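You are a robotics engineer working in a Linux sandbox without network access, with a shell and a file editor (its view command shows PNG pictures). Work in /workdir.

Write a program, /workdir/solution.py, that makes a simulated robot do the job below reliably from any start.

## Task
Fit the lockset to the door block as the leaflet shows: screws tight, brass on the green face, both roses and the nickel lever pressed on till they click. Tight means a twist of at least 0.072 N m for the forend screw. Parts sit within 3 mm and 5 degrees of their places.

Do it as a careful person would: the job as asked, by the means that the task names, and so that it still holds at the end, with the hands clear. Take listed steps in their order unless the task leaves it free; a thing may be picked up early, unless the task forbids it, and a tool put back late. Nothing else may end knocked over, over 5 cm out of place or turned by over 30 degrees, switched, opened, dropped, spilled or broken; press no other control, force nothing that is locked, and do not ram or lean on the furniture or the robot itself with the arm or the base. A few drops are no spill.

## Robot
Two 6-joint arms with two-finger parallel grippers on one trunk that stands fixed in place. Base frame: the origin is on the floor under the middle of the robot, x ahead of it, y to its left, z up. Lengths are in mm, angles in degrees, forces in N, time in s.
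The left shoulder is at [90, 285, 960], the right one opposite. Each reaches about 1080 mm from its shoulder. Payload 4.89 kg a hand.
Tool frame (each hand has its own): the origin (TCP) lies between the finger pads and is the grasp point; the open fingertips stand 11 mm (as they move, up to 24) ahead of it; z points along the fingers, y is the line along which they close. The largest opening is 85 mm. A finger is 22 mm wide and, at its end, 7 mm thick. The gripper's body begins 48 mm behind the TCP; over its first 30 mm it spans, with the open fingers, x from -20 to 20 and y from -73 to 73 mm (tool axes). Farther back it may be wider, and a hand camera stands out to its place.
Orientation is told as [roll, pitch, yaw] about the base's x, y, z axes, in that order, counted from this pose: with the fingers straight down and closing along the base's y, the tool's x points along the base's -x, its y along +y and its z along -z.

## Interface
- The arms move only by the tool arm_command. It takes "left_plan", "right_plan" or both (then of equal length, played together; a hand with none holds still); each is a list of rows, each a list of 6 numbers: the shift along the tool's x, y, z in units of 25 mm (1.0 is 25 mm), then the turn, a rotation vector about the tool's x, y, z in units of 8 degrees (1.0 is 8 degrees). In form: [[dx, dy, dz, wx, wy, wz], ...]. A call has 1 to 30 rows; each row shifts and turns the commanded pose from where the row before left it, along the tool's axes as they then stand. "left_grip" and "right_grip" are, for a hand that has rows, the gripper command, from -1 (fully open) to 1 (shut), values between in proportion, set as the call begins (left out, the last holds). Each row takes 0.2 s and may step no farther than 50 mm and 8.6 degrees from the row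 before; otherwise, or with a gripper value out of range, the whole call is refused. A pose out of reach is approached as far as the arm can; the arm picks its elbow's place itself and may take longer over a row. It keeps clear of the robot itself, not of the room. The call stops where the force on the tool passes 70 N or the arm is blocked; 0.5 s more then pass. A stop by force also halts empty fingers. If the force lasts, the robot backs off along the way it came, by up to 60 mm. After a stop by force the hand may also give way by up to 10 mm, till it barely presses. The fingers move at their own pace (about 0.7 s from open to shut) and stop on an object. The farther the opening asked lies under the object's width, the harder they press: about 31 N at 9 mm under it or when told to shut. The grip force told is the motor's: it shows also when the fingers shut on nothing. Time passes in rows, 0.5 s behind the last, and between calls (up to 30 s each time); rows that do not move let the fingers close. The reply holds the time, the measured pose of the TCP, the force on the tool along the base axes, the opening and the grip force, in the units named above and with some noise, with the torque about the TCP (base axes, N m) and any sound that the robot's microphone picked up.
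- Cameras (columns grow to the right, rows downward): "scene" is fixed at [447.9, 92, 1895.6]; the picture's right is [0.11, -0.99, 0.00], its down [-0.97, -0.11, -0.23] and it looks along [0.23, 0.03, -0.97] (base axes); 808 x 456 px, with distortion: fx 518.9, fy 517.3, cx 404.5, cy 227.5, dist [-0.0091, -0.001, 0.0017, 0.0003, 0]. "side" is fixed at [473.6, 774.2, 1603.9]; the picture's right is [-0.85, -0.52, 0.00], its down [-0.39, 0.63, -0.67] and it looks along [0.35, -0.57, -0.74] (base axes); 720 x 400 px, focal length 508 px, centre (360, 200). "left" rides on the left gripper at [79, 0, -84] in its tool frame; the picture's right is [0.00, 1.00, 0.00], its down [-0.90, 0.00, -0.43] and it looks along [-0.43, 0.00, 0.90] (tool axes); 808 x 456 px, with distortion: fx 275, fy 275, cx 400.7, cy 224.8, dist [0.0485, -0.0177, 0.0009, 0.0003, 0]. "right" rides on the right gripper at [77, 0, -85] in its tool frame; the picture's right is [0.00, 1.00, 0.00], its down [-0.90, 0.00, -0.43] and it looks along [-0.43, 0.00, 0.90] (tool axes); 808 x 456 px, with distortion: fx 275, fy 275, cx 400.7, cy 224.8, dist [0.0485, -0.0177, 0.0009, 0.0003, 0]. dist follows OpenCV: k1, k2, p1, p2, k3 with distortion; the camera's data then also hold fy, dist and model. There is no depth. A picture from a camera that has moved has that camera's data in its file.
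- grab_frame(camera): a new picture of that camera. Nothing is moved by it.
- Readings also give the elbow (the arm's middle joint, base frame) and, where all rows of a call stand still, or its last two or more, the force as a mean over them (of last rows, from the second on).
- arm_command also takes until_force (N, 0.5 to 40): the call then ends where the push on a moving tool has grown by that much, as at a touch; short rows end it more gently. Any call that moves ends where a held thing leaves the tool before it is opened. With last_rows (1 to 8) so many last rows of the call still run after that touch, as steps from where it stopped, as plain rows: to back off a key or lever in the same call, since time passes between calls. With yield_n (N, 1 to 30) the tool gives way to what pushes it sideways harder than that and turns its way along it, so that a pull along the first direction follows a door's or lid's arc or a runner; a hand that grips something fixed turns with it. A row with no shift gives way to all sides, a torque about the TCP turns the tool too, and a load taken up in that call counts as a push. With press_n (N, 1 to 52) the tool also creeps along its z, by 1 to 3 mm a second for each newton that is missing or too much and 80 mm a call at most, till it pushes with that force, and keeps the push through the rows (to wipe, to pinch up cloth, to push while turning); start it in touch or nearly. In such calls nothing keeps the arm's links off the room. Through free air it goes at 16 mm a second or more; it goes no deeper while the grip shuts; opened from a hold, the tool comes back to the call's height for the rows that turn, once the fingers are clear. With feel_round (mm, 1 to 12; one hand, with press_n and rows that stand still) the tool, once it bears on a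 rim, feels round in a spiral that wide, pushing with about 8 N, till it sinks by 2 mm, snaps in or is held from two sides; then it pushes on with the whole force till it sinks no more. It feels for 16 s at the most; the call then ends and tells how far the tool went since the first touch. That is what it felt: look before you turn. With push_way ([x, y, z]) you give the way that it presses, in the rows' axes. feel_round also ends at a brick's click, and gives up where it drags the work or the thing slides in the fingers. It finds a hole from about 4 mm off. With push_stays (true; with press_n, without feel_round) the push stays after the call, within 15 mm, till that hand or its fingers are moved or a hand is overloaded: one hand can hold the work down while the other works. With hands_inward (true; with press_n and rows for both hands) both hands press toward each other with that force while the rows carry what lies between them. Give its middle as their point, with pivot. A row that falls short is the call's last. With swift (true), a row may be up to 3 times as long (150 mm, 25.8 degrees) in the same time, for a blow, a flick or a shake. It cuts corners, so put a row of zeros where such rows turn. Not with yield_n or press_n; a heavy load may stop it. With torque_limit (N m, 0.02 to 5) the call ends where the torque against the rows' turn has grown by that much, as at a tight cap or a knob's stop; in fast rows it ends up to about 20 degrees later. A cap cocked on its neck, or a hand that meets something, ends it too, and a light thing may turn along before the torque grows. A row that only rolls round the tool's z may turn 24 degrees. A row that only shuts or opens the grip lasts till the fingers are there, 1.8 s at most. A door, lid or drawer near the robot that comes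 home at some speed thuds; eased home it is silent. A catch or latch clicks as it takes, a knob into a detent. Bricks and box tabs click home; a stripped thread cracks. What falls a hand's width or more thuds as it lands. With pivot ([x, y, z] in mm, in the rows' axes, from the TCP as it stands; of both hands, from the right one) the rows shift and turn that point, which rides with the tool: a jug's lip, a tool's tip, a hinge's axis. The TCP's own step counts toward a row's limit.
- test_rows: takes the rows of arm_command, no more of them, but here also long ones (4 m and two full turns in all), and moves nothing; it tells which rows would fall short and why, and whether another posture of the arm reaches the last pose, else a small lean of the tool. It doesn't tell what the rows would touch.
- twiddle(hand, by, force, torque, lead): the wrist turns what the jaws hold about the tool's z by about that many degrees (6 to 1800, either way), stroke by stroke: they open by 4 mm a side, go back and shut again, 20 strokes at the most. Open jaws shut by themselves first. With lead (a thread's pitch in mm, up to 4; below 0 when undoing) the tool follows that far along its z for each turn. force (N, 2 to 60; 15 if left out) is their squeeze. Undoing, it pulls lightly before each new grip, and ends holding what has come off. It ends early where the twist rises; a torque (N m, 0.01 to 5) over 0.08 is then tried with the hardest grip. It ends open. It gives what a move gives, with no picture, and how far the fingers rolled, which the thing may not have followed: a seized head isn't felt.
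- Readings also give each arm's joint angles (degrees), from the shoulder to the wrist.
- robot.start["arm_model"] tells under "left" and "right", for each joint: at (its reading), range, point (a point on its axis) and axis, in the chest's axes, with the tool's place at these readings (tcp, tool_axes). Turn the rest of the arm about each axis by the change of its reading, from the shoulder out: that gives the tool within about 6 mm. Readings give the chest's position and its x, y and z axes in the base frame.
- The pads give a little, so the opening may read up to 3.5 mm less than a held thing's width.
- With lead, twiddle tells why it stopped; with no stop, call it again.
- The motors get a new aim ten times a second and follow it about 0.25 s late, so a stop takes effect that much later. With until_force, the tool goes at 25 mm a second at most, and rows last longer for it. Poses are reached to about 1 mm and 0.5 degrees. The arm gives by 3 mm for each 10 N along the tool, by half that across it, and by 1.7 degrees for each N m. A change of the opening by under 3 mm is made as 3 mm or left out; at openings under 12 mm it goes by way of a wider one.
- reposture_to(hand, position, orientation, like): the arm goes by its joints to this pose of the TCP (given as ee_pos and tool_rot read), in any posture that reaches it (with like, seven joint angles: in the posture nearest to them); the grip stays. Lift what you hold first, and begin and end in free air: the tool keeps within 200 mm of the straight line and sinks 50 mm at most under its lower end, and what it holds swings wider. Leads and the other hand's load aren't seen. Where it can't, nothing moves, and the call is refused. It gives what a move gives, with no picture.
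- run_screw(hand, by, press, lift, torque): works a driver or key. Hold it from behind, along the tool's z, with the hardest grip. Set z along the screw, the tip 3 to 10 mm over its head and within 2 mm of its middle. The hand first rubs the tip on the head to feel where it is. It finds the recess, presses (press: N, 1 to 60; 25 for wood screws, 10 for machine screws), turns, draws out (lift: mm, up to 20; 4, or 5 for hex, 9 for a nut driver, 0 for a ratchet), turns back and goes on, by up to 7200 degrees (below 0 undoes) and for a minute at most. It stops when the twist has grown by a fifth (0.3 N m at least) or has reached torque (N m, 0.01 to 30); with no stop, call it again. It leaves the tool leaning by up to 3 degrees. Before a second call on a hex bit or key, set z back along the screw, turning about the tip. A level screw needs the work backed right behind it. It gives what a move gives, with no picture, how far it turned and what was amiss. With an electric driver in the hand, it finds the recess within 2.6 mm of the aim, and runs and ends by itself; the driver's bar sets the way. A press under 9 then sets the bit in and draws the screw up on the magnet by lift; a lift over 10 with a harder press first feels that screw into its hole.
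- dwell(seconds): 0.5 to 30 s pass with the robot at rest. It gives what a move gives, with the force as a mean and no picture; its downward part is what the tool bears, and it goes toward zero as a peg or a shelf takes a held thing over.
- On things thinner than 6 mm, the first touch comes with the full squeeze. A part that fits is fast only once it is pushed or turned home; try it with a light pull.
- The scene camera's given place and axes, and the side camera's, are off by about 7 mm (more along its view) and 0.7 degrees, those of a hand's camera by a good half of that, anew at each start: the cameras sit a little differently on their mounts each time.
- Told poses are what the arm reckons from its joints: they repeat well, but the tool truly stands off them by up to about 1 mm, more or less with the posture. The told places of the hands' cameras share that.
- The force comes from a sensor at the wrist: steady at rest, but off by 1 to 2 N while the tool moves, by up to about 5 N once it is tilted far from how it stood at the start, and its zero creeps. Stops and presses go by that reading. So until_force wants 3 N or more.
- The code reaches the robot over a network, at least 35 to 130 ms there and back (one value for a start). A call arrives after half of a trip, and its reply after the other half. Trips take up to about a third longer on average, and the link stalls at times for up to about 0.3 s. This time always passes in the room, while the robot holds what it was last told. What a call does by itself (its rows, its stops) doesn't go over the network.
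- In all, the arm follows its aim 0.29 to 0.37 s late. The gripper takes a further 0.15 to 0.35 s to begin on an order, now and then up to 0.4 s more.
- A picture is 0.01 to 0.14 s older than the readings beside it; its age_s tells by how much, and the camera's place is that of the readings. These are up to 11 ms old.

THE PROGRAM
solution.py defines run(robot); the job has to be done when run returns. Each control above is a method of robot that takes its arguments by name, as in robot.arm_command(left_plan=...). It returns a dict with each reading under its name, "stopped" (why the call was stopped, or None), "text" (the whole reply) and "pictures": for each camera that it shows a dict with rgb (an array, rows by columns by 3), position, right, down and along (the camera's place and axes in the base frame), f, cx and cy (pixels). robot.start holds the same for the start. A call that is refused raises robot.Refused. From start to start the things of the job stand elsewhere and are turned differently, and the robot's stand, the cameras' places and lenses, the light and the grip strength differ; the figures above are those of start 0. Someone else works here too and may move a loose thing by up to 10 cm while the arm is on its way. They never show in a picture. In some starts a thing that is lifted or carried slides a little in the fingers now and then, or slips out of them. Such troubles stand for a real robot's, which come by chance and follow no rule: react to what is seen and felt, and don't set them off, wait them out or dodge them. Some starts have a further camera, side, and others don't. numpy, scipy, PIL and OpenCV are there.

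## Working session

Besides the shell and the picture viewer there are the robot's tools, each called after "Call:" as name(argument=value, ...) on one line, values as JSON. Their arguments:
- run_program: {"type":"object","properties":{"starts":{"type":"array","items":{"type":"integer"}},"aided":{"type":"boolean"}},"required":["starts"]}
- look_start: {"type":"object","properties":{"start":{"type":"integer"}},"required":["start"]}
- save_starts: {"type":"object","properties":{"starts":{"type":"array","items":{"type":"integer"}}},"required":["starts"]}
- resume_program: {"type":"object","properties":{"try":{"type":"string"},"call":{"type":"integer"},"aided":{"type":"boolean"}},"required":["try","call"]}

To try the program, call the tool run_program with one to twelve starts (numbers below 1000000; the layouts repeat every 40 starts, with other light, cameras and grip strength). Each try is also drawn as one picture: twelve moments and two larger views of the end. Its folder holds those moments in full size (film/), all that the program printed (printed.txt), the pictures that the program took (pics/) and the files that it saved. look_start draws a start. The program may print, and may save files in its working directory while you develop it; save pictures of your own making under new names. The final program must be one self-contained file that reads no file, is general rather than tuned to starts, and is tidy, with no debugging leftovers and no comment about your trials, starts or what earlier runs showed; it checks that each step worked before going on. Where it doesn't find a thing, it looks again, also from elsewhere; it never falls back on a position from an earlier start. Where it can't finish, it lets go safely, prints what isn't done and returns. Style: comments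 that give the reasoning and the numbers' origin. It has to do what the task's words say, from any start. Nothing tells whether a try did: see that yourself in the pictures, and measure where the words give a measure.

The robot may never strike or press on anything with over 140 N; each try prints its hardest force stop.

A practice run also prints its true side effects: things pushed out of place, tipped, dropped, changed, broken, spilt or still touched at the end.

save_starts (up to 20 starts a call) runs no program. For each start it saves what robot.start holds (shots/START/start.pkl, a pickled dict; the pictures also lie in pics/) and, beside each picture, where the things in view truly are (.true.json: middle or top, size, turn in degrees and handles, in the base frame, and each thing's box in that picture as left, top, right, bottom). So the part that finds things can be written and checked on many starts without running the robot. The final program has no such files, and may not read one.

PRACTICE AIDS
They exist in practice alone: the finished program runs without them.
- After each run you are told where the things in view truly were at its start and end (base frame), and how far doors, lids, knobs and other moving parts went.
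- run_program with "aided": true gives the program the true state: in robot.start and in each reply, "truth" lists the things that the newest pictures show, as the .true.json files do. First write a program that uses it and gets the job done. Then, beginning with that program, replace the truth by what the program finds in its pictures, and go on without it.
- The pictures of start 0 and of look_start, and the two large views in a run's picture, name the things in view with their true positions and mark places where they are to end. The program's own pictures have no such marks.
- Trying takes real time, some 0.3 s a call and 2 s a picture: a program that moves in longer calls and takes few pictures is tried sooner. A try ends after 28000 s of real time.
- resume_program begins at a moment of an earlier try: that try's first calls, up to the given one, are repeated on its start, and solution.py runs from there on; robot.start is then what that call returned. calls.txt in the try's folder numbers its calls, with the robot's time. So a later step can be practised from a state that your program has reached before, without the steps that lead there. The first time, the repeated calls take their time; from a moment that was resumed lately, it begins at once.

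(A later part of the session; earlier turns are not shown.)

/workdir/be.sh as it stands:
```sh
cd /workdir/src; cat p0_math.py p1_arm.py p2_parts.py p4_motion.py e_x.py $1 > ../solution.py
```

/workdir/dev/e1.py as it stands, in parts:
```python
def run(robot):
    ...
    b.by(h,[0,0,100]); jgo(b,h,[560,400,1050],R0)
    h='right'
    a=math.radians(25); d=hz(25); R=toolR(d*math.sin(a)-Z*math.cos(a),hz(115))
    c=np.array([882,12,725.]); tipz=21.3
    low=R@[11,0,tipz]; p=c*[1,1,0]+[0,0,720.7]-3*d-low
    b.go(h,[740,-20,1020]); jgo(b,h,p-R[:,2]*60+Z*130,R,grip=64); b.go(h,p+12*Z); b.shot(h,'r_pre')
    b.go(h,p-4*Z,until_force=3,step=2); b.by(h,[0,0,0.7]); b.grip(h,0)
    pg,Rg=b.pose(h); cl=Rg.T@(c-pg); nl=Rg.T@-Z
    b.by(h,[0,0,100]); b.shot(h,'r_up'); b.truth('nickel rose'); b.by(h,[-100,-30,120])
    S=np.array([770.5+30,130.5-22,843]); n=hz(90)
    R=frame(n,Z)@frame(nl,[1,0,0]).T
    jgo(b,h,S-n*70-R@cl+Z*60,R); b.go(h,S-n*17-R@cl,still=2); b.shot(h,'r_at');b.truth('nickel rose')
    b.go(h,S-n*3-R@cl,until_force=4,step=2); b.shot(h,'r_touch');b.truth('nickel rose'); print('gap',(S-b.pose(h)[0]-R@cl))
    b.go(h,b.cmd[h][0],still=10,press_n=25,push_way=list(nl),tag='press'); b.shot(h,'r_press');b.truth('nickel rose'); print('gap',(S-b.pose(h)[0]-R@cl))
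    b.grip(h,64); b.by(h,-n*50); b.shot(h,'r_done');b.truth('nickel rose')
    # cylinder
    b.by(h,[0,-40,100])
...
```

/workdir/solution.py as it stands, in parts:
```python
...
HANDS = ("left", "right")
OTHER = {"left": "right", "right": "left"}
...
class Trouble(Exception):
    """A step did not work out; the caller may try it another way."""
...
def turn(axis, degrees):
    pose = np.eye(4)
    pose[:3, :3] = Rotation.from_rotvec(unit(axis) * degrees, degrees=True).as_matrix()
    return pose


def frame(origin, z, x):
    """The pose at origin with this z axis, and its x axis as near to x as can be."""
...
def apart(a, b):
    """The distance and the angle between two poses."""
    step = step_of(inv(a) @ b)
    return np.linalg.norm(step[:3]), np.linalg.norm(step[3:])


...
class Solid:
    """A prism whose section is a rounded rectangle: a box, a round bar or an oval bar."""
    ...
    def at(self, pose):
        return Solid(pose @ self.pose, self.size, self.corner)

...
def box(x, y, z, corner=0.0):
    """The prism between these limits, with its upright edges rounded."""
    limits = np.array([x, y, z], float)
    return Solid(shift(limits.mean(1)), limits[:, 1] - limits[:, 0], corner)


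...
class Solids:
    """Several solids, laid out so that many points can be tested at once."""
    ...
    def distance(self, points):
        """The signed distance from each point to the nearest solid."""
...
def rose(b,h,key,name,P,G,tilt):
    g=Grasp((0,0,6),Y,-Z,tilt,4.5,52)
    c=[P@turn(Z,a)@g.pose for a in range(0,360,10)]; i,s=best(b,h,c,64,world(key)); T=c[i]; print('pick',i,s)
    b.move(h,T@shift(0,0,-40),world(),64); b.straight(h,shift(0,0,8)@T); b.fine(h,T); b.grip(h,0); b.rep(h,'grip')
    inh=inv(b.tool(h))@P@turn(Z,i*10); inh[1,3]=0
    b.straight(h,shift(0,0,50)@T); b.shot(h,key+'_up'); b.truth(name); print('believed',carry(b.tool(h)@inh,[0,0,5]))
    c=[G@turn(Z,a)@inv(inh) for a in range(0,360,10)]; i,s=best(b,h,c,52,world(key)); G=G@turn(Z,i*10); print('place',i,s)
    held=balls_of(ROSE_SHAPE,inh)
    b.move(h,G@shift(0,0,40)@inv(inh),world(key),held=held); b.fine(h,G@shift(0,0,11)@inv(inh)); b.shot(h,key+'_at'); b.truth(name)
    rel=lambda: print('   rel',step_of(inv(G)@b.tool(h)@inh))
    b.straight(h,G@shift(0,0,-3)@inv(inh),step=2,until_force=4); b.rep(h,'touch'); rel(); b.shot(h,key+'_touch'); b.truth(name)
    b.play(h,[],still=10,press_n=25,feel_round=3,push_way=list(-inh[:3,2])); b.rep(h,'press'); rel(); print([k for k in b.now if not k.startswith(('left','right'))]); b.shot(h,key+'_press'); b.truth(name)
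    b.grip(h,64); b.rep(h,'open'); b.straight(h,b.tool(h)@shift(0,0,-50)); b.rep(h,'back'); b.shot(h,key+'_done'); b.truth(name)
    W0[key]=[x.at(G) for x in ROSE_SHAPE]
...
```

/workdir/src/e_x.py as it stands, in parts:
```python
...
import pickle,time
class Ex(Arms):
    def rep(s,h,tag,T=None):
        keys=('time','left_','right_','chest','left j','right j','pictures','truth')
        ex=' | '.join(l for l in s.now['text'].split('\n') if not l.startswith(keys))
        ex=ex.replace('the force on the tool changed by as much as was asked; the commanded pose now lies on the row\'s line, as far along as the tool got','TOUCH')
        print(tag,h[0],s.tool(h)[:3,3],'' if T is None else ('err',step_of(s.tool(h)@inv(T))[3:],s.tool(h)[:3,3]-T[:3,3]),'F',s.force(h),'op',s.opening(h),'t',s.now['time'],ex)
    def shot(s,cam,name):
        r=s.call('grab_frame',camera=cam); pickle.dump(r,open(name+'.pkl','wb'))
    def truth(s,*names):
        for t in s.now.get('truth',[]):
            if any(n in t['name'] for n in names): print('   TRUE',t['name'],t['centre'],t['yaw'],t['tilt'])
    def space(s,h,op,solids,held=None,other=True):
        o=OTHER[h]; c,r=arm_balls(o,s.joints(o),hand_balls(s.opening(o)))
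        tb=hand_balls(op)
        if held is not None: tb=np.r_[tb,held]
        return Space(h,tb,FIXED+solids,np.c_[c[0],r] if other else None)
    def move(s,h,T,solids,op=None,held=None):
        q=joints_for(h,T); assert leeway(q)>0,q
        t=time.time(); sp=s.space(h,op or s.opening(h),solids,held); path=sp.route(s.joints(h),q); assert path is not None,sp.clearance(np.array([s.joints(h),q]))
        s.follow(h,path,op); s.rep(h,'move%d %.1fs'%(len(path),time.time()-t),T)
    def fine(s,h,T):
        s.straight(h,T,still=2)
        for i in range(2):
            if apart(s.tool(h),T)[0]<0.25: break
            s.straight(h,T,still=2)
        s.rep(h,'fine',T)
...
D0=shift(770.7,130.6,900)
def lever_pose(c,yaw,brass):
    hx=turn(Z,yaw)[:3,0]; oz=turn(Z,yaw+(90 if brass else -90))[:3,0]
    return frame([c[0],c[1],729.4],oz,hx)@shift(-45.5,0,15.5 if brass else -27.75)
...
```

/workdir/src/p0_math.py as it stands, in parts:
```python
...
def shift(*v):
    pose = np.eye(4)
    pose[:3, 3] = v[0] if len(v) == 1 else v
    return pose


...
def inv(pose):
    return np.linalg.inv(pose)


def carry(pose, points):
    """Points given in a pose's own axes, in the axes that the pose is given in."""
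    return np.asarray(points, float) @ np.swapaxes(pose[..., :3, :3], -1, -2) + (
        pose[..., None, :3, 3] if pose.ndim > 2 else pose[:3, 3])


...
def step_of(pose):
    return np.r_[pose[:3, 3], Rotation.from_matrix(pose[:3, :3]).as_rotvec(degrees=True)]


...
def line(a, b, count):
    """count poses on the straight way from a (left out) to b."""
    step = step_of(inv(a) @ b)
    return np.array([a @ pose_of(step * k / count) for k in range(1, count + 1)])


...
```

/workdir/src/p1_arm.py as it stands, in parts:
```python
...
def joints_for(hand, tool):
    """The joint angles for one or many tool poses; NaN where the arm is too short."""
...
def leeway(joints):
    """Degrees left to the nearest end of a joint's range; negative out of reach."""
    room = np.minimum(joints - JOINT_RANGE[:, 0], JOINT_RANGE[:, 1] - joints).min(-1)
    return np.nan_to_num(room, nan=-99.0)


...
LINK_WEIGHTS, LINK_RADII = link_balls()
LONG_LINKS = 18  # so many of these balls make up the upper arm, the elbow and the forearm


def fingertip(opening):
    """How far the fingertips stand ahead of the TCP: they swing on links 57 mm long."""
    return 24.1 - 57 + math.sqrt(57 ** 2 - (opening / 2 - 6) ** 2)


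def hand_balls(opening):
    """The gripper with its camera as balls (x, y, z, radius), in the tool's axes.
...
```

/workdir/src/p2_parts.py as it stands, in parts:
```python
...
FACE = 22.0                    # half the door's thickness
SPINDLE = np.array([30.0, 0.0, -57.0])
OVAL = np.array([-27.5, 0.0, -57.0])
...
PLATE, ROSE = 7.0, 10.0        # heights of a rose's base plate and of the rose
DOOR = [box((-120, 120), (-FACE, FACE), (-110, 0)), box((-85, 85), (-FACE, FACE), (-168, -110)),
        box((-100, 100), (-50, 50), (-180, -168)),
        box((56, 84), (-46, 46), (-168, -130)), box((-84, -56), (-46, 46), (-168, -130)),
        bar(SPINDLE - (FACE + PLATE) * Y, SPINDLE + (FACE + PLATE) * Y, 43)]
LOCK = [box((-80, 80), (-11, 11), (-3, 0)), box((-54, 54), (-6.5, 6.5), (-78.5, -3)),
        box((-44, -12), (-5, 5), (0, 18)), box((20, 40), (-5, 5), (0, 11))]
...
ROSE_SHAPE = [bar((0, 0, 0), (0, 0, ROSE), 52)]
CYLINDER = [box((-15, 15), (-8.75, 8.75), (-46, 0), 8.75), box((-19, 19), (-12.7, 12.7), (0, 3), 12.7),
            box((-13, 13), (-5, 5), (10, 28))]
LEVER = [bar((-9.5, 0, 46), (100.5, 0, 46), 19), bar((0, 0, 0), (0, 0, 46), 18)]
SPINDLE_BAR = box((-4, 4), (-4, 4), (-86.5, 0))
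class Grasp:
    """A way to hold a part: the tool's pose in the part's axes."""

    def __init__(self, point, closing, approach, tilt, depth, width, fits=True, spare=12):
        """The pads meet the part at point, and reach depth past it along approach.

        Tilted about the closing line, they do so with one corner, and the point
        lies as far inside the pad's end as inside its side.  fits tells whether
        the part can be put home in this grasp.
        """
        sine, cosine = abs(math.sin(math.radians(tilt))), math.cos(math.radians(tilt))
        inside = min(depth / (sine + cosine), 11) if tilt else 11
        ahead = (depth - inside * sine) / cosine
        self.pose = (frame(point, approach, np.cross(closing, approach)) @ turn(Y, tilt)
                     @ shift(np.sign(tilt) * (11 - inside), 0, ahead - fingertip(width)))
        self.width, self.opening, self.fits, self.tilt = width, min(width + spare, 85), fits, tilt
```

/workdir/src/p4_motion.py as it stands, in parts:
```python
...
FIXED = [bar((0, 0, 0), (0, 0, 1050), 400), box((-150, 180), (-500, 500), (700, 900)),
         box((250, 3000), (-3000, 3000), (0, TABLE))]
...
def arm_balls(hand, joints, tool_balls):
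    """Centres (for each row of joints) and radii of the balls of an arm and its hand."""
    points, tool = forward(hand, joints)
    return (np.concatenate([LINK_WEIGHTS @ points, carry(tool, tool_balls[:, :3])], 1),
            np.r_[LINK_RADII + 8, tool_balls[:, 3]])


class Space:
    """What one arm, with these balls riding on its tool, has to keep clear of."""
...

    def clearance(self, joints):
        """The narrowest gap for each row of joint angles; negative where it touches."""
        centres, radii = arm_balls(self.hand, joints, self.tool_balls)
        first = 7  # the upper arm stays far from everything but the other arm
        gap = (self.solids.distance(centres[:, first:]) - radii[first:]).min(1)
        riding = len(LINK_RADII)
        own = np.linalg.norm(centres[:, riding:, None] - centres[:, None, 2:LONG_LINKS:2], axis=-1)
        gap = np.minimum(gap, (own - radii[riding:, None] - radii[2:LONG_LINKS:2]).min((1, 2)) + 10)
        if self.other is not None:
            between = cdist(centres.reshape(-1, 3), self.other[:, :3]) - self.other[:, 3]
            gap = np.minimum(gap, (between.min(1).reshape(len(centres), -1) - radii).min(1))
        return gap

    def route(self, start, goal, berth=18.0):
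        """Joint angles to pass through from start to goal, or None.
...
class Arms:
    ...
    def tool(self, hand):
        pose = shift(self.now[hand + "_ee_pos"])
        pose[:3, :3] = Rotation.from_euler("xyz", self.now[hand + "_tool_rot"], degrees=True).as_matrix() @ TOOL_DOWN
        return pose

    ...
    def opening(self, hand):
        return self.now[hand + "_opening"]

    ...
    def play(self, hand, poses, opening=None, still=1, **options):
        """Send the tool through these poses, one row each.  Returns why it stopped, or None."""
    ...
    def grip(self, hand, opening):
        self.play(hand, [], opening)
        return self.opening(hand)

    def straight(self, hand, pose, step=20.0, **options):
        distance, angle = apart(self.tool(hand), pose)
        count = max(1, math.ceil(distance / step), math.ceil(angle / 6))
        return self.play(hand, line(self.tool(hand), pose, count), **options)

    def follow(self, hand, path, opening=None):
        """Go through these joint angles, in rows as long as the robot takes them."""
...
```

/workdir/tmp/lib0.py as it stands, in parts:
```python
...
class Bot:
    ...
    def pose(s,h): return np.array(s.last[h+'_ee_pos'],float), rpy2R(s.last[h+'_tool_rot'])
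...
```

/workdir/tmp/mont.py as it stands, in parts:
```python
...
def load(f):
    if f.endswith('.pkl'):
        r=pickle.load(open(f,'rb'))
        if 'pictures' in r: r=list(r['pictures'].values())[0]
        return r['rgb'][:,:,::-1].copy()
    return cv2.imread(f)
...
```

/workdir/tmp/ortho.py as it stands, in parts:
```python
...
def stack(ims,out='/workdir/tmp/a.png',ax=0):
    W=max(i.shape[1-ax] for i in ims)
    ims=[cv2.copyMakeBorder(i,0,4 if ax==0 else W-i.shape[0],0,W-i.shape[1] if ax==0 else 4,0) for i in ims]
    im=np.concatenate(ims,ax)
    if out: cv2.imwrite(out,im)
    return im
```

View /workdir/tmp/a.png

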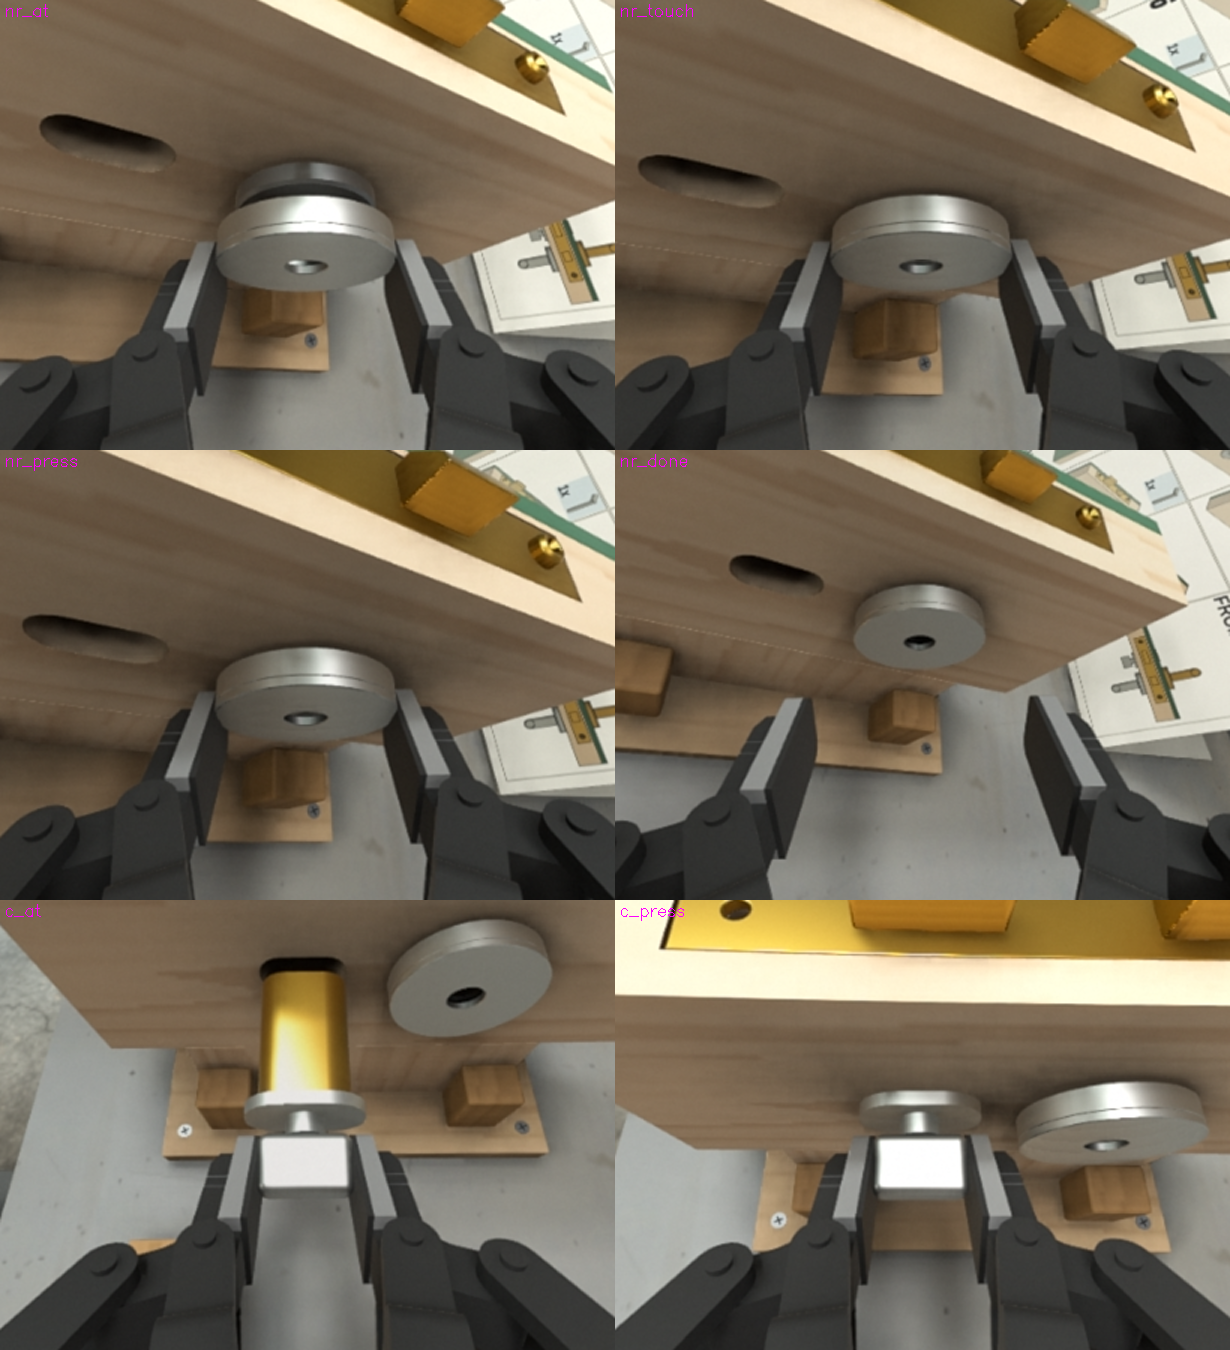

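```bash
cd /workdir && cat > src/e_1b.py <<'EOF'
def run(robot):
    b=Ex(robot); h='right'
    b.rep(h,'s'); T0=b.tool(h); Tc=T0
    for k in range(9):
        b.play(h,line(b.tool(h),shift(0,1.5,0)@b.tool(h),2),still=2); b.rep(h,'push'); b.truth('nickel rose')
    print(b.now['text'])
    b.shot(h,'p')
    b.play(h,line(b.tool(h),shift(0,-16,0)@b.tool(h),4),still=2); b.rep(h,'pull'); b.truth('nickel rose')
    b.shot(h,'p2'); b.truth('nickel rose')
EOF
sh be.sh e_1b.py
```

```text
(no output)
```

Call:
resume_program(try="016_start0", call=82, aided=true)

```text
start 0: the program ran to its end; ended at 299 s after 12 calls; force stops 0; side effects: lk rose in is still touched; picture: runs/017_start0/film.png
truly, at the start (base frame, mm): mortise lock middle [842.0, 338.0, 780.0], turned -79.0 degrees; brass lever middle [664.0, 379.0, 729.0], turned 12.0 degrees; thumbturn cylinder middle [620.0, 72.0, 757.0], turned 157.0 degrees; forend screw middle [749.0, -122.0, 723.0], turned -146.0 degrees; forend screw middle [746.0, 236.0, 723.0], turned 109.0 degrees; brass rose middle [661.0, 219.0, 725.0], turned -175.0 degrees; nickel rose middle [882.0, 12.0, 725.0], turned 80.0 degrees; nickel lever middle [690.0, -228.0, 729.0], turned -52.0 degrees; drilled block middle [680.0, -50.0, 729.0], turned -90.0 degrees; electric cross screwdriver middle [918.0, -172.0, 879.0], turned -69.0 degrees
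truly, at the end (base frame, mm): mortise lock middle [770.0, 130.0, 869.0], turned -90.0 degrees; brass lever middle [664.0, 379.0, 729.0], turned 12.0 degrees; thumbturn cylinder middle [620.0, 72.0, 757.0], turned 157.0 degrees; forend screw middle [838.0, 130.0, 892.0], turned 89.0 degrees; forend screw middle [746.0, 236.0, 723.0], turned 109.0 degrees; brass rose middle [661.0, 219.0, 725.0], turned -175.0 degrees; nickel rose middle [801.0, 97.0, 843.0], turned 0.0 degrees; nickel lever middle [690.0, -228.0, 729.0], turned -52.0 degrees; drilled block middle [680.0, -50.0, 729.0], turned -90.0 degrees; way bar (green end pushed in: it drives in; red: o middle [914.0, -174.0, 828.0], slid to 5.0 (shut -5.0, open 5.0); slotted block middle [842.0, 338.0, 742.0], turned -79.0 degrees; electric cross screwdriver middle [918.0, -172.0, 879.0], turned -69.0 degrees; electric cross screwdriver shaft middle [919.0, -172.0, 775.0], turned to -0.0 degrees (shut 0.0, open 360.0); tool block middle [934.0, -211.0, 755.0], turned -69.0 degrees; cross screwdriver middle [949.0, -250.0, 821.0], turned -69.0 degrees; leaflet middle [1122.0, 318.0, 853.0], turned -87.0 degrees
truly, parts that move: way bar (green end pushed in: it drives in; red: o slides from -5 (shut) to 5 (open) mm: 5 at the start, 5 to 5 on the way, 5 at the end; electric cross screwdriver shaft turns from 0 (shut) to 360 (open) degrees: -0 at the start, -0 to -0 on the way, -0 at the end
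s r [798.5  83.8 846.3]  F [ 1.4  0.8 -1.3] op 50.4 t 283.2 taken
push r [798.4  83.9 846.3]  F [ 1.7 -1.  -2.2] op 50.4 t 284.7 
   TRUE nickel rose [800.0, 101.0, 843.0] 0.0 90
push r [798.7  84.  846.4]  F [-1.1 -6.8 -1.5] op 50.4 t 286.2 
   TRUE nickel rose [800.0, 102.0, 843.0] 0.0 90
push r [798.7  84.  846.5]  F [ 0.8 -8.3 -2. ] op 50.4 t 287.7 
   TRUE nickel rose [800.0, 102.0, 843.0] 0.0 90
push r [798.8  84.1 846.6]  F [ -2.3 -11.1  -1.7] op 50.4 t 289.2 
   TRUE nickel rose [801.0, 102.0, 843.0] 0.0 90
push r [798.8  85.  846.6]  F [ -2.4 -14.2  -1.5] op 50.4 t 290.7 
   TRUE nickel rose [801.0, 102.0, 843.0] 0.0 90
push r [798.8  85.  846.6]  F [ -3.1 -16.   -1.8] op 50.4 t 292.1 
   TRUE nickel rose [801.0, 102.0, 843.0] 0.0 90
push r [798.9  85.2 846.6]  F [ -3.2 -20.4  -1.4] op 50.4 t 293.6 
   TRUE nickel rose [801.0, 102.0, 843.0] 0.0 90
push r [798.9  85.2 846.7]  F [ -3.7 -22.6  -1.6] op 50.4 t 295.1 
   TRUE nickel rose [801.0, 102.0, 843.0] 0.0 90
push r [798.9  85.2 846.7]  F [ -4.  -25.2   0.4] op 50.4 t 296.6 
   TRUE nickel rose [801.0, 102.0, 843.0] 0.0 90
time: 296.6
left_ee_pos: [560.1, 399.7, 1050.8]
left_tool_rot: [0.1, -0.1, 0.0]
left_contact_force: [0.1, 0.7, -0.5]
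left_mean force: [0.05, 0.54, -0.41]
left_ft_torque: [-0.07, 0.0, -0.04]
left_opening: 85.3
left_grip_force: 0.1
left_joint angles: [-13.3, 0.2, 0.0, 103.5, 103.7, 90.0, -13.2]
left_elbow: [63.1, 412.9, 1384.9]
right_ee_pos: [798.9, 85.2, 846.7]
right_tool_rot: [45.6, 44.9, -54.3]
right_contact_force: [-4.0, -25.2, 0.4]
right_mean force: [-3.92, -25.3, 0.24]
right_ft_torque: [-0.05, 0.05, 0.24]
right_opening: 50.4
right_grip_force: 28.1
right_joint angles: [14.2, 60.6, 0.0, 73.4, 178.3, 43.9, 107.8]
right_elbow: [417.0, -322.0, 1169.0]
right joints allow a turn about the tool's z of: [60.0, -280.0]
chest position: [-0.4, -0.6, 960.0]
chest axes: [[1.0, 0.0, 0.0002], [0.0, 1.0, 0.0007], [-0.0002, -0.0007, 1.0]]
pull r [798.9  80.9 846.2]  F [ 1.   2.4 -2.9] op 50.4 t 298.6 
   TRUE nickel rose [801.0, 97.0, 843.0] 0.0 90
   TRUE nickel rose [801.0, 97.0, 843.0] 0.0 90
```

```bash
cd /workdir && cat > src/e_1b.py <<'EOF'
def run(robot):
    b=Ex(robot); h='right'
    b.rep(h,'s'); 
    b.grip(h,64); b.straight(h,b.tool(h)@shift(0,0,-40)); b.grip(h,14); b.truth('nickel rose')
    R=b.tool(h); low=carry(R,[[11,0,24],[-11,0,24]]); k=low[:,1].argmax(); S=carry(D0,SPINDLE-(FACE+ROSE+5)*Y)
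    T=shift(S-low[k])@R; b.fine(h,T)
    b.straight(h,shift(0,12,0)@T,step=2,until_force=3); b.rep(h,'touch'); b.truth('nickel rose')
    for k in range(14):
        b.play(h,line(b.tool(h),shift(0,1.5,0)@b.tool(h),2),still=2); b.rep(h,'push'); b.truth('nickel rose')
    b.shot(h,'p')
    b.play(h,line(b.tool(h),shift(0,-40,0)@b.tool(h),4),still=2); b.rep(h,'pull'); b.truth('nickel rose')
    b.shot(h,'p2'); b.truth('nickel rose')
EOF
sh be.sh e_1b.py
```

```text
(no output)
```

Call:
resume_program(try="016_start0", call=82, aided=true)

```text
start 0: the program ran to its end; ended at 316 s after 24 calls; force stops 0; side effects: none; picture: runs/018_start0/film.png
truly, at the start (base frame, mm): mortise lock middle [842.0, 338.0, 780.0], turned -79.0 degrees; brass lever middle [664.0, 379.0, 729.0], turned 12.0 degrees; thumbturn cylinder middle [620.0, 72.0, 757.0], turned 157.0 degrees; forend screw middle [749.0, -122.0, 723.0], turned -146.0 degrees; forend screw middle [746.0, 236.0, 723.0], turned 109.0 degrees; brass rose middle [661.0, 219.0, 725.0], turned -175.0 degrees; nickel rose middle [882.0, 12.0, 725.0], turned 80.0 degrees; nickel lever middle [690.0, -228.0, 729.0], turned -52.0 degrees; drilled block middle [680.0, -50.0, 729.0], turned -90.0 degrees; electric cross screwdriver middle [918.0, -172.0, 879.0], turned -69.0 degrees
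truly, at the end (base frame, mm): mortise lock middle [770.0, 130.0, 869.0], turned -90.0 degrees; brass lever middle [664.0, 379.0, 729.0], turned 12.0 degrees; thumbturn cylinder middle [620.0, 72.0, 757.0], turned 157.0 degrees; forend screw middle [838.0, 130.0, 892.0], turned 89.0 degrees; forend screw middle [746.0, 236.0, 723.0], turned 109.0 degrees; brass rose middle [661.0, 219.0, 725.0], turned -175.0 degrees; nickel rose middle [800.0, 103.0, 843.0], turned 0.0 degrees; nickel lever middle [690.0, -228.0, 729.0], turned -52.0 degrees; drilled block middle [680.0, -50.0, 729.0], turned -90.0 degrees; way bar (green end pushed in: it drives in; red: o middle [914.0, -174.0, 828.0], slid to 5.0 (shut -5.0, open 5.0); electric cross screwdriver middle [918.0, -172.0, 879.0], turned -69.0 degrees; tool block middle [934.0, -211.0, 755.0], turned -69.0 degrees; slotted block middle [842.0, 338.0, 742.0], turned -79.0 degrees; cross screwdriver middle [949.0, -250.0, 821.0], turned -69.0 degrees; leaflet middle [1122.0, 318.0, 853.0], turned -87.0 degrees
truly, parts that move: way bar (green end pushed in: it drives in; red: o slides from -5 (shut) to 5 (open) mm: 5 at the start, 5 to 5 on the way, 5 at the end
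s r [798.6  83.8 846.1]  F [ 1.4  0.8 -1.3] op 50.4 t 283.2 taken
   TRUE nickel rose [800.0, 101.0, 843.0] 0.0 90
fine r [798.9  67.8 846.4] ('err', array([ 0.,  0., -0.]), array([ 0.6,  0.2, -0.6])) F [ 1.   2.1 -2.3] op 14.0 t 291.6 
touch r [798.7  70.9 846.3]  F [ 1.6  1.1 -2.1] op 14.0 t 293.0 stopped in row 4 (right hand): TOUCH
   TRUE nickel rose [800.0, 101.0, 843.0] 0.0 90
push r [798.7  71.  846.3]  F [ 1.8 -1.  -2.4] op 14.0 t 294.5 
   TRUE nickel rose [800.0, 101.0, 843.0] 0.0 90
push r [798.7  71.3 846.3]  F [ 1.3 -5.4 -2.3] op 14.0 t 296.0 
   TRUE nickel rose [800.0, 102.0, 843.0] 0.0 90
push r [798.8  71.4 846.3]  F [ 1.4 -7.7 -2.2] op 14.0 t 297.5 
   TRUE nickel rose [800.0, 102.0, 843.0] 0.0 90
push r [798.8  71.7 846.8]  F [ 1.  -9.8 -2.3] op 14.0 t 299.0 
   TRUE nickel rose [800.0, 102.0, 843.0] 0.0 90
push r [799.2  71.9 846.9]  F [ -1.7 -15.   -2. ] op 14.3 t 300.5 
   TRUE nickel rose [800.0, 102.0, 843.0] 0.0 90
push r [799.2  72.2 847. ]  F [ -0.5 -16.6  -2.2] op 14.3 t 301.9 
   TRUE nickel rose [801.0, 102.0, 843.0] 0.0 91
push r [798.8  72.8 847.2]  F [ -1.8 -18.1  -1.8] op 14.3 t 303.4 heard: snap
   TRUE nickel rose [800.0, 103.0, 843.0] 0.0 90
push r [799.   72.8 847.2]  F [ -4.3 -22.5  -0.6] op 14.8 t 304.9 
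   TRUE nickel rose [800.0, 103.0, 843.0] 0.0 90
push r [799.   72.9 847.2]  F [ -4.4 -25.1  -0.6] op 14.8 t 306.4 
   TRUE nickel rose [800.0, 103.0, 843.0] 0.0 90
push r [799.1  72.9 847.3]  F [ -5.1 -29.6  -0.4] op 14.8 t 307.9 
   TRUE nickel rose [800.0, 103.0, 843.0] 0.0 90
push r [802.6  73.9 848.7]  F [  3.1 -27.5   0.4] op 11.2 t 310.0 
   TRUE nickel rose [800.0, 103.0, 843.0] 0.0 90
push r [803.1  74.1 848.9]  F [  5.7 -29.7  -0.1] op 11.7 t 311.5 
   TRUE nickel rose [800.0, 103.0, 843.0] 0.0 90
push r [803.4  74.3 848.9]  F [  5.9 -31.4  -0.1] op 11.7 t 313.0 
   TRUE nickel rose [800.0, 103.0, 843.0] 0.0 90
push r [804.1  74.4 849.2]  F [  6.4 -33.4   1.6] op 12.5 t 314.5 
   TRUE nickel rose [800.0, 103.0, 843.0] 0.0 90
pull r [799.5  51.8 845.7]  F [ 1.3  2.1 -2.2] op 14.0 t 315.9 stopped in row 5 (right hand): the held thing left the tool; the commanded pose is now the measured one
   TRUE nickel rose [800.0, 103.0, 843.0] 0.0 90
   TRUE nickel rose [800.0, 103.0, 843.0] 0.0 90
```

```bash
cd /workdir
cat >> src/p2_parts.py <<'EOF'

class Part:
    """A loose part: its shape, the ways to hold it, its place on the door, and where it is now."""

    def __init__(self, name, solids, grasps, turns, home, stroke):
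        self.name, self.solids, self.home, self.stroke = name, solids, home, stroke
        self.twins = np.array([turn(Z, 360 * k / turns) for k in range(turns)])  # turns that change nothing
        self.balls = np.concatenate([s.balls() for s in solids])
        own = Solids(solids)
        self.grasps = [g for g in grasps if all(
            (own.distance(carry(g.pose @ shift(0, 0, -back), balls[:, :3])) > balls[:, 3] - 0.6).all()
            for back, balls in ((0, hand_balls(g.width + 2)), (0, hand_balls(g.opening)),
                                (15, hand_balls(g.opening)), (30, hand_balls(g.opening))))]
        self.pose = None    # in the base frame; in the tool's axes while a hand holds it
        self.hand = self.grasp = None
        self.fitted = False


def lever_grasps():
    # Flat on the corner, the pads square the lever up and push right behind its neck.
    grasps = [Grasp((0, 0, 40), side * Y, turn(Y, angle)[:3, 0], 0, 14, 19, spare=16)
              for side in (-1, 1) for angle in (0, 20, 40, 60, 80)]
    for a, b in itertools.product((-1, 1), repeat=2):
        grasps += [Grasp((0, 0, 22), a * X, b * Y, tilt, 8, 18, fits=False) for tilt in (-30, 0, 30)]
        grasps += [Grasp((along, 0, 46), a * closing, b * approach, tilt, 8.5, 19, fits=False)
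                   for along in (40, 65) for closing, approach in ((Z, Y), (Y, Z))
                   for tilt in (-45, -25, 0, 25, 45)]
    return grasps


def make_parts():
    """The parts in the order in which the leaflet fits them."""
    def on_face(place, side, height, x):
        return frame(place + side * (FACE + height) * Y, side * Y, x)

    def rose(name, side):
        # The fingertips stay 3.5 mm off the rose's back, or they meet the door before it snaps.
        grasps = [Grasp((0, 0, 7), Y, -Z, tilt, 3.5, 52) for tilt in (-50, -35, -20, 0, 20, 35, 50)]
        grasps += [Grasp((0, 0, 5), X, Z, tilt, 4, 52, fits=False) for tilt in (-40, -20, 0, 20, 40)]
        return Part(name, ROSE_SHAPE, grasps, 24, on_face(SPINDLE, side, 0, Z), 11)

    def lever(name, side, solids, stroke):
        return Part(name, solids, lever_grasps(), 1, on_face(SPINDLE, side, ROSE, -Z), stroke)

    cylinder = [Grasp((0, 0, 22), X, -Z, tilt, 11, 27) for tilt in (-55, -40, -20, 0, 20, 40, 55)]
    return [
        rose("nickel rose", -1),
        Part("thumbturn cylinder", CYLINDER, cylinder, 2, on_face(OVAL, -1, 0, X), 50),
        rose("brass rose", 1),
        lever("brass lever", 1, LEVER + [SPINDLE_BAR], 91),
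        lever("nickel lever", -1, LEVER, 27)]

EOF
python - <<'EOF'
import re
s=open('/workdir/src/p4_motion.py').read()
old=s[s.index('    def clearance(self, joints):'):s.index('        riding = len(LINK_RADII)')]
new='''    def clearance(self, joints, grasping=False):
        """The narrowest gap for each row of joint angles; negative where it touches.

        In a grasp the fingers are placed far more exactly than the rest, so their gaps
        then count several times over.
        """
        centres, radii = arm_balls(self.hand, joints, self.tool_balls)
        first = 7  # the upper arm stays far from everything but the other arm
        gaps = self.solids.distance(centres[:, first:]) - radii[first:]
        if grasping:
            gaps[:, len(LINK_RADII) - first:][:, :FINGER_BALLS] *= 10
        gap = gaps.min(1)
'''
s=s.replace(old,new)
open('/workdir/src/p4_motion.py','w').write(s)
s=open('/workdir/src/p1_arm.py').read()
s=s.replace('''def fingertip(opening):''','''FINGER_BALLS = 18  # so many of a hand's balls make up the two fingers' ends


def fingertip(opening):''').replace('the elbow and the forearm\n\n\nFINGER','the elbow and the forearm\nFINGER')
open('/workdir/src/p1_arm.py','w').write(s)
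EOF
cat > src/p5_plan.py <<'EOF'

# ---------------------------------------------------------------------------
# Choosing hands and grasps.  A pose's "ease" is the smaller of the degrees left
# to a joint's end and a like figure for the gap to the nearest obstacle.
# ---------------------------------------------------------------------------

EASY = 22.0       # more ease than this is no better
BACK = 40.0       # how far behind a grasp the straight approach begins
NO_WAY = -99.0
PARKED = {hand: frame((430, side * 520, 1090), -Z, -X) for hand, side in zip(HANDS, (1, -1))}


class Cell(Arms):
    """The arms among the things on the table."""

    def __init__(self, robot):
        super().__init__(robot)
        self.parts = make_parts()
        self.door = None
        self.fixtures = []

    def held(self, hand):
        return next((part for part in self.parts if part.hand == hand), None)

    def where(self, part):
        return self.tool(part.hand) @ part.pose if part.hand else part.pose

    def solids(self, but=None):
        """Everything that stands still.  Loose parts count 2 mm larger all round."""
        solids = FIXED + self.fixtures + ([] if self.door is None else [s.at(self.door) for s in DOOR])
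        for part in self.parts:
            if part is not but and part.pose is not None and not part.hand:
                more = 0 if part.fitted else 2
                solids += [Solid(part.pose @ s.pose, s.size + 2 * more, s.corner + more) for s in part.solids]
        return solids

    def riding(self, hand, opening=None):
        """The balls of a hand and of what it holds, in the tool's axes."""
        balls, part = hand_balls(self.opening(hand) if opening is None else opening), self.held(hand)
        if part:
            balls = np.r_[balls, np.c_[carry(part.pose, part.balls[:, :3]), part.balls[:, 3]]]
        return balls

    def bulk(self, hand, joints=None):
        """The balls of a whole arm, in the base frame."""
        centres, radii = arm_balls(hand, self.joints(hand) if joints is None else joints, self.riding(hand))
        return np.c_[centres[0], radii]

    def move(self, hand, tool, opening=None):
        """Take a hand to a pose by a free way; the other one makes room if it can and must."""
        goal, other = joints_for(hand, tool), OTHER[hand]
        if leeway(goal) < -2:
            raise Trouble(f"a pose is out of the {hand} arm's reach")
        balls = self.riding(hand)
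        if opening is not None:
            balls = np.r_[balls, hand_balls(opening)[:FINGER_BALLS + 12]]
        for last_try in (False, True):
            space = Space(hand, balls, self.solids(), self.bulk(other))
            path = space.route(self.joints(hand), goal) if space.clearance(goal)[0] > -3 else None
            if path is not None:
                break
            if last_try or apart(self.tool(other), PARKED[other])[0] < 30 or tool is PARKED[hand]:
                raise Trouble(f"there is no free way for the {hand} hand")
            self.move(other, PARKED[other])
        stopped = self.follow(hand, path, opening)
        if stopped:
            raise Trouble(f"the {hand} hand was stopped on its way: {stopped}")

    def ease(self, hand, ways, opening, solids, other=None):
        """The ease of each of many ways; a way is a row of tool poses that are passed in turn."""
        joints = joints_for(hand, ways)
        ease = np.minimum(leeway(joints).min(1), EASY)
        ease[np.nan_to_num(np.abs(np.diff(joints, axis=1))).max((1, 2), initial=0) > 35] = NO_WAY
        space = Space(hand, hand_balls(opening), solids, other)
        for k in range(ways.shape[1]):
            left = np.flatnonzero(ease > 0)
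            if len(left):
                gap = space.clearance(joints[left, k], grasping=True)
                ease[left] = np.minimum(ease[left], np.where(gap > 0, 4 + 2 * gap, NO_WAY))
        return np.where(ease > 0, ease, NO_WAY)

    def pick_ease(self, hand, part, grasp, poses):
        """The ease of taking a part in this grasp from each of these poses."""
        tools = poses @ grasp.pose
        ways = np.stack([tools, tools @ shift(0, 0, -BACK / 2), tools @ shift(0, 0, -BACK),
                         shift(0, 0, part.lift) @ tools], 1)
        return self.ease(hand, ways, grasp.opening, self.solids(but=part))

    def fit_ease(self, hand, part, grasp_pose, opening):
        """The ease of putting a held part home, for each of its twin poses there."""
        homes = self.door @ part.home @ part.twins
        ways = np.stack([homes @ grasp_pose @ shift(0, 0, -BACK), homes @ grasp_pose] + [
            homes @ shift(0, 0, out) @ grasp_pose for out in (part.stroke / 2, part.stroke + 20)], 1)
        return self.ease(hand, ways, opening, self.solids(but=part))

    def meetings(self, part):
        """Many poses at which a part might pass from hand to hand: over the table, and low."""
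        rng, count = np.random.default_rng(1), 1500
        poses = np.tile(np.eye(4), (count, 1, 1))
        poses[:, :3, :3] = Rotation.random(count, random_state=1).as_matrix()
        poses[:, :3, 3] = rng.uniform((560, -120, 880), (700, 160, 1040), (count, 3))
        return poses @ shift(-part.balls[:, :3].mean(0))

    def meeting(self, part, hands, grasps, grasp_poses):
        """The best of these poses for a giver and a taker, with its ease."""
        poses = self.meetings(part)
        tools = [poses @ pose for pose in grasp_poses]
        ways = [np.stack([tool, tool @ shift(0, 0, -BACK)], 1) for tool in tools]
        rough = np.min([leeway(joints_for(hand, way)).min(1) for hand, way in zip(hands, ways)], 0)
        solids, best = self.solids(but=part), (NO_WAY, None)
        for k in np.argsort(-(np.minimum(rough, EASY + 5) - 0.03 * poses[:, 2, 3]))[:25]:
            if rough[k] <= max(best[0], 0) or best[0] > EASY - 4:
                continue
            ease = EASY
            for me, it in ((0, 1), (1, 0)):
                centres, radii = arm_balls(hands[it], joints_for(hands[it], tools[it][k]), np.zeros((0, 4)))
                ease = min(ease, self.ease(hands[me], ways[me][k:k + 1], grasps[me].opening, solids,
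                                           np.c_[centres[0], radii])[0])
            balls = carry(poses[k], part.balls[:, :3])
            if ease > best[0] and Solids(solids).distance(balls).min() > 45:
                best = ease, poses[k]
        return best

    @staticmethod
    def agree(a, b):
        """Whether two hands can hold a part in these grasps at once, and come and go."""
        for me, it in ((a, b), (b, a)):
            still, moving = hand_balls(it.width), hand_balls(me.opening)
            for back in (0, BACK / 2, BACK):
                gaps = cdist(carry(me.pose @ shift(0, 0, -back), moving[:, :3]), carry(it.pose, still[:, :3]))
                if (gaps - moving[:, 3:] - still[:, 3]).min() < 3:
                    return False
        return True

    def chain(self, part):
        """The best row of (hand, grasp, pose) steps that ends in a grasp fit to put the part home.

        The first step takes it from where it lies, or tells how it is held already; each
        further step is a handover at that pose.  Returns the chain's worth, and the chain.
        """
        first, last = {}, {}
        for hand, grasp in itertools.product(HANDS, part.grasps):
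            if part.hand:
                if hand == part.hand and grasp is part.grasp:
                    first[hand, grasp] = EASY, self.where(part)
            else:
                ease = self.pick_ease(hand, part, grasp, part.pose @ part.twins)
                if ease.max() > 0:
                    first[hand, grasp] = ease.max(), part.pose @ part.twins[ease.argmax()]
            if grasp.fits:
                ease = self.fit_ease(hand, part, grasp.pose, grasp.opening).max()
                if ease > 0:
                    last[hand, grasp] = ease

        # Each handover is a chance to drop the part, and costs about half of all the ease there is.
        chains = [((a,), min(first[a][0], last[a])) for a in first if a in last]
        if max([ease for _, ease in chains], default=0) < EASY / 2 + part.pass_on:
            pairs = {(a, b) for a, b in itertools.combinations(part.grasps, 2) if self.agree(a, b)}
            pairs |= {(b, a) for a, b in pairs}
            for a, c in itertools.product(first, last):
                ease = min(first[a][0], last[c])
                if a[0] != c[0]:
                    chains += [((a, c), ease)] * ((a[1], c[1]) in pairs)
                else:
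                    chains += [((a, (OTHER[a[0]], b), c), ease) for b in part.grasps
                               if (a[1], b) in pairs and (b, c[1]) in pairs]

        def worth(steps, ease):
            return ease - 9 * (len(steps) - 1) - sum(grasp.cost for _, grasp in steps)

        best, met = (-math.inf, None), {}
        for steps, ease in sorted(chains, key=lambda chain: -worth(*chain)):
            if worth(steps, ease) <= best[0] + 1 or (len(met) > 40 and best[1]) or len(met) > 200:
                break
            poses = [first[steps[0]][1]]
            for a, b in zip(steps, steps[1:]):
                if (a, b) not in met:
                    met[a, b] = self.meeting(part, (a[0], b[0]), (a[1], b[1]), (a[1].pose, b[1].pose))
                ease = min(ease, met[a, b][0])
                poses.append(met[a, b][1])
            if ease > 0 and worth(steps, ease) > best[0]:
                best = worth(steps, ease), [(*step, pose) for step, pose in zip(steps, poses)]
        return best

EOF
python - <<'EOF'
s=open('/workdir/src/p2_parts.py').read()
s=s.replace("fits=True, spare=12):","fits=True, spare=12, cost=0.0):").replace("        self.width, self.opening, self.fits, self.tilt = width, min(width + spare, 85), fits, tilt\n","        self.width, self.opening = width, min(width + spare, 85)\n        self.fits, self.tilt, self.cost = fits, tilt, cost + abs(tilt) / 40\n        self.tag = (tuple(point), tuple(closing), tuple(np.round(approach, 1)), tilt)  # DEV\n")
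s=s.replace("        self.fitted = False\n","        self.fitted = False\n        self.lift, self.pass_on = 30.0, 0.0\n")
open('/workdir/src/p2_parts.py','w').write(s)
s=open('/workdir/src/e_x.py').read()
s=s.replace('class Ex(Arms)','class Ex(Cell)')
a=s.index('    def space(s,h'); b=s.index('    def fine(')
s=s[:a]+s[b:]
s=s[:s.index("W0={")]+'''
def setup0(b,done=()):
    b.door=D0; b.fixtures=[x.at(D0) for x in LOCK]+[box((-75,75),(-30,30),(0,44)).at(shift(842,338,720)@turn(Z,11)),box((652,708),(-125,25),(720,738)),box((870,970),(-300,-90),(720,950)),box((1000,1200),(50,600),(720,1000))]
    P={'thumbturn cylinder':shift(620,72,766)@turn(Z,247),'brass rose':shift(661,219,720),'nickel rose':shift(882,12,720),'brass lever':lever_pose((664,379),12,1),'nickel lever':lever_pose((690,-228),-52,0)}
    for p in b.parts:
        p.pose=P[p.name]
        if p.name in done: p.pose=D0@p.home; p.fitted=True
    return {p.name:p for p in b.parts}
def show(ch):
    print('worth',ch[0])
    for h,g,P in ch[1] or []: print('  ',h,[np.array(x,float).tolist() for x in g.tag],P[:3,3],joints_for(h,P@g.pose))
'''
open('/workdir/src/e_x.py','w').write(s)
EOF
sed -i 's/p4_motion.py e_x/p4_motion.py p5_plan.py e_x/' be.sh; echo > src/e_0.py; sh be.sh e_0.py; cat > tmp/t2.py <<'EOF'
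exec(open('solution.py').read())
class R: start=pickle.load(open('shots/0/start.pkl','rb'))
b=Ex(R); P=setup0(b)
for p in b.parts:
    t=time.time(); ch=b.chain(p); print(p.name,len(p.grasps),time.time()-t); show(ch); p.pose=D0@p.home; p.fitted=True
EOF
python tmp/t2.py
```

```text
nickel rose 12 0.041991233825683594
worth 21.125
   right [[0.0, 0.0, 7.0], [0.0, 1.0, 0.0], [-0.0, -0.0, -1.0], -35.0] [882.  12. 720.] [ 20.2  66.4  61.9 163.2  93.    4.3]
thumbturn cylinder 7 0.021760225296020508
worth 21.0
   right [[0.0, 0.0, 22.0], [1.0, 0.0, 0.0], [-0.0, -0.0, -1.0], -40.0] [620.  72. 766.] [ 42.4  48.3  89.  156.6 125.8  59.2]
brass rose 12 0.04514265060424805
worth 21.125
   left [[0.0, 0.0, 7.0], [0.0, 1.0, 0.0], [-0.0, -0.0, -1.0], -35.0] [661. 219. 720.] [  -4.8   44.4   91.5  114.1   61.9 -130.3]
brass lever 88 0.47701597213745117
worth 4.0
   left [[0.0, 0.0, 22.0], [-1.0, -0.0, -0.0], [0.0, 1.0, 0.0], 0.0] [616.3 384.7 729.4] [-12.6  32.3 115.6 147.9  90.   89.4]
   right [[40.0, 0.0, 46.0], [-0.0, -1.0, -0.0], [-0.0, -0.0, -1.0], 0.0] [627.9  28.7 901.4] [  9.9  41.9  65.6  70.8  49.2 -23.9]
   left [[0.0, 0.0, 40.0], [-0.0, -1.0, -0.0], [1.0, 0.0, 0.0], 0.0] [674.9 -13.6 894.2] [ 11.2  36.1  89.5 129.4  38.6  81.4]
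nickel lever 98 0.5743510723114014
worth 13.0
   right [[40.0, 0.0, 46.0], [-0.0, -0.0, -1.0], [-0.0, -1.0, -0.0], 0.0] [ 683.9 -175.1  729.4] [  4.7  39.9  99.9 139.8  90.   56.7]
   left [[0.0, 0.0, 40.0], [-0.0, -1.0, -0.0], [1.0, 0.0, 0.0], 0.0] [569.1  46.4 913.5] [ 41.2  47.5 113.1 236.4 129.9 119.9]
```

```bash
cd /workdir && cat >> src/e_x.py <<'EOF'
def believe(b,p):
    c={'brass lever':(45.5,0,-15.5),'nickel lever':(45.5,0,27.75),'thumbturn cylinder':(0,0,-9)}.get(p.name,(0,0,5)); W=b.where(p)
    print('   believed',carry(W,c),'x',W[:3,0].round(2).tolist(),'z',W[:3,2].round(2).tolist()); b.truth(p.name)
def take(b,p,h,g,P):
    T=P@g.pose; b.move(h,T@shift(0,0,-BACK),g.opening); b.straight(h,T@shift(0,0,-6)); b.fine(h,T); b.grip(h,0); b.rep(h,'grip')
    return inv(b.tool(h))@P
def fetch(b,p):
    ch=b.chain(p); show(ch); h,g,P=ch[1][0]
    if not p.hand:
        p.pose=take(b,p,h,g,P); p.hand,p.grasp=h,g; p.pose[1,3]=inv(g.pose)[1,3]
        b.straight(h,shift(0,0,40)@b.tool(h),still=3); b.rep(h,'lift'); b.shot(h,p.name+'_up'); believe(b,p)
    for k,(h2,g2,Q) in enumerate(ch[1][1:]):
        b.move(h,Q@inv(p.pose)); b.rep(h,'offer'); b.shot(h,p.name+'_offer%d'%k); believe(b,p)
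        W=b.where(p); b.move(h2,W@g2.pose@shift(0,0,-BACK),g2.opening); b.shot(h2,p.name+'_see%d'%k)
        new=take(b,p,h2,g2,W); b.rep(h,'giver'); b.grip(h,g.opening); b.straight(h,b.tool(h)@shift(0,0,-BACK)); b.rep(h,'off')
        p.hand,p.grasp,p.pose=h2,g2,new; h,g=h2,g2; b.shot(h,p.name+'_got%d'%k); b.rep(h,'got'); believe(b,p)
def insert(b,p,force=6):
    h=p.hand; e=b.fit_ease(h,p,inv(p.pose),p.grasp.opening); G=b.door@p.home@p.twins[e.argmax()]; out=inv(p.pose)
    b.move(h,G@shift(0,0,p.stroke+20)@out); b.fine(h,G@shift(0,0,p.stroke)@out); b.shot(h,p.name+'_at'); believe(b,p)
    b.straight(h,G@shift(0,0,-4)@out,step=4,until_force=force); b.rep(h,'touch'); print('   rel',step_of(inv(G)@b.where(p))); b.shot(h,p.name+'_touch'); believe(b,p)
    return G
def release(b,p,G):
    h=p.hand; b.grip(h,p.grasp.opening); b.straight(h,b.tool(h)@shift(0,0,-BACK)); p.hand=None; p.pose=G; p.fitted=True; b.rep(h,'released'); b.shot(h,p.name+'_done'); b.truth(p.name)
EOF
cat > src/e_2.py <<'EOF'
def run(robot):
    b=Ex(robot); P=setup0(b,['nickel rose']); b.door=shift(770.5,130.6,900)
    b.straight('right',b.tool('right')@shift(0,0,-40))
    p=P['thumbturn cylinder']; fetch(b,p); G=insert(b,p); release(b,p,G)
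    p=P['brass rose']; fetch(b,p); G=insert(b,p); h=p.hand
    b.straight(h,shift(-G[:3,2]*16)@b.tool(h),step=2,until_force=28); b.rep(h,'push'); print('   rel',step_of(inv(G)@b.where(p))); release(b,p,G)
    p=P['brass lever']; fetch(b,p); G=insert(b,p)
EOF
sh be.sh e_2.py; tail -2 runs/018_start0/calls.txt
```

```text
105 315.9 s arm_command
106 316.1 s grab_frame
```

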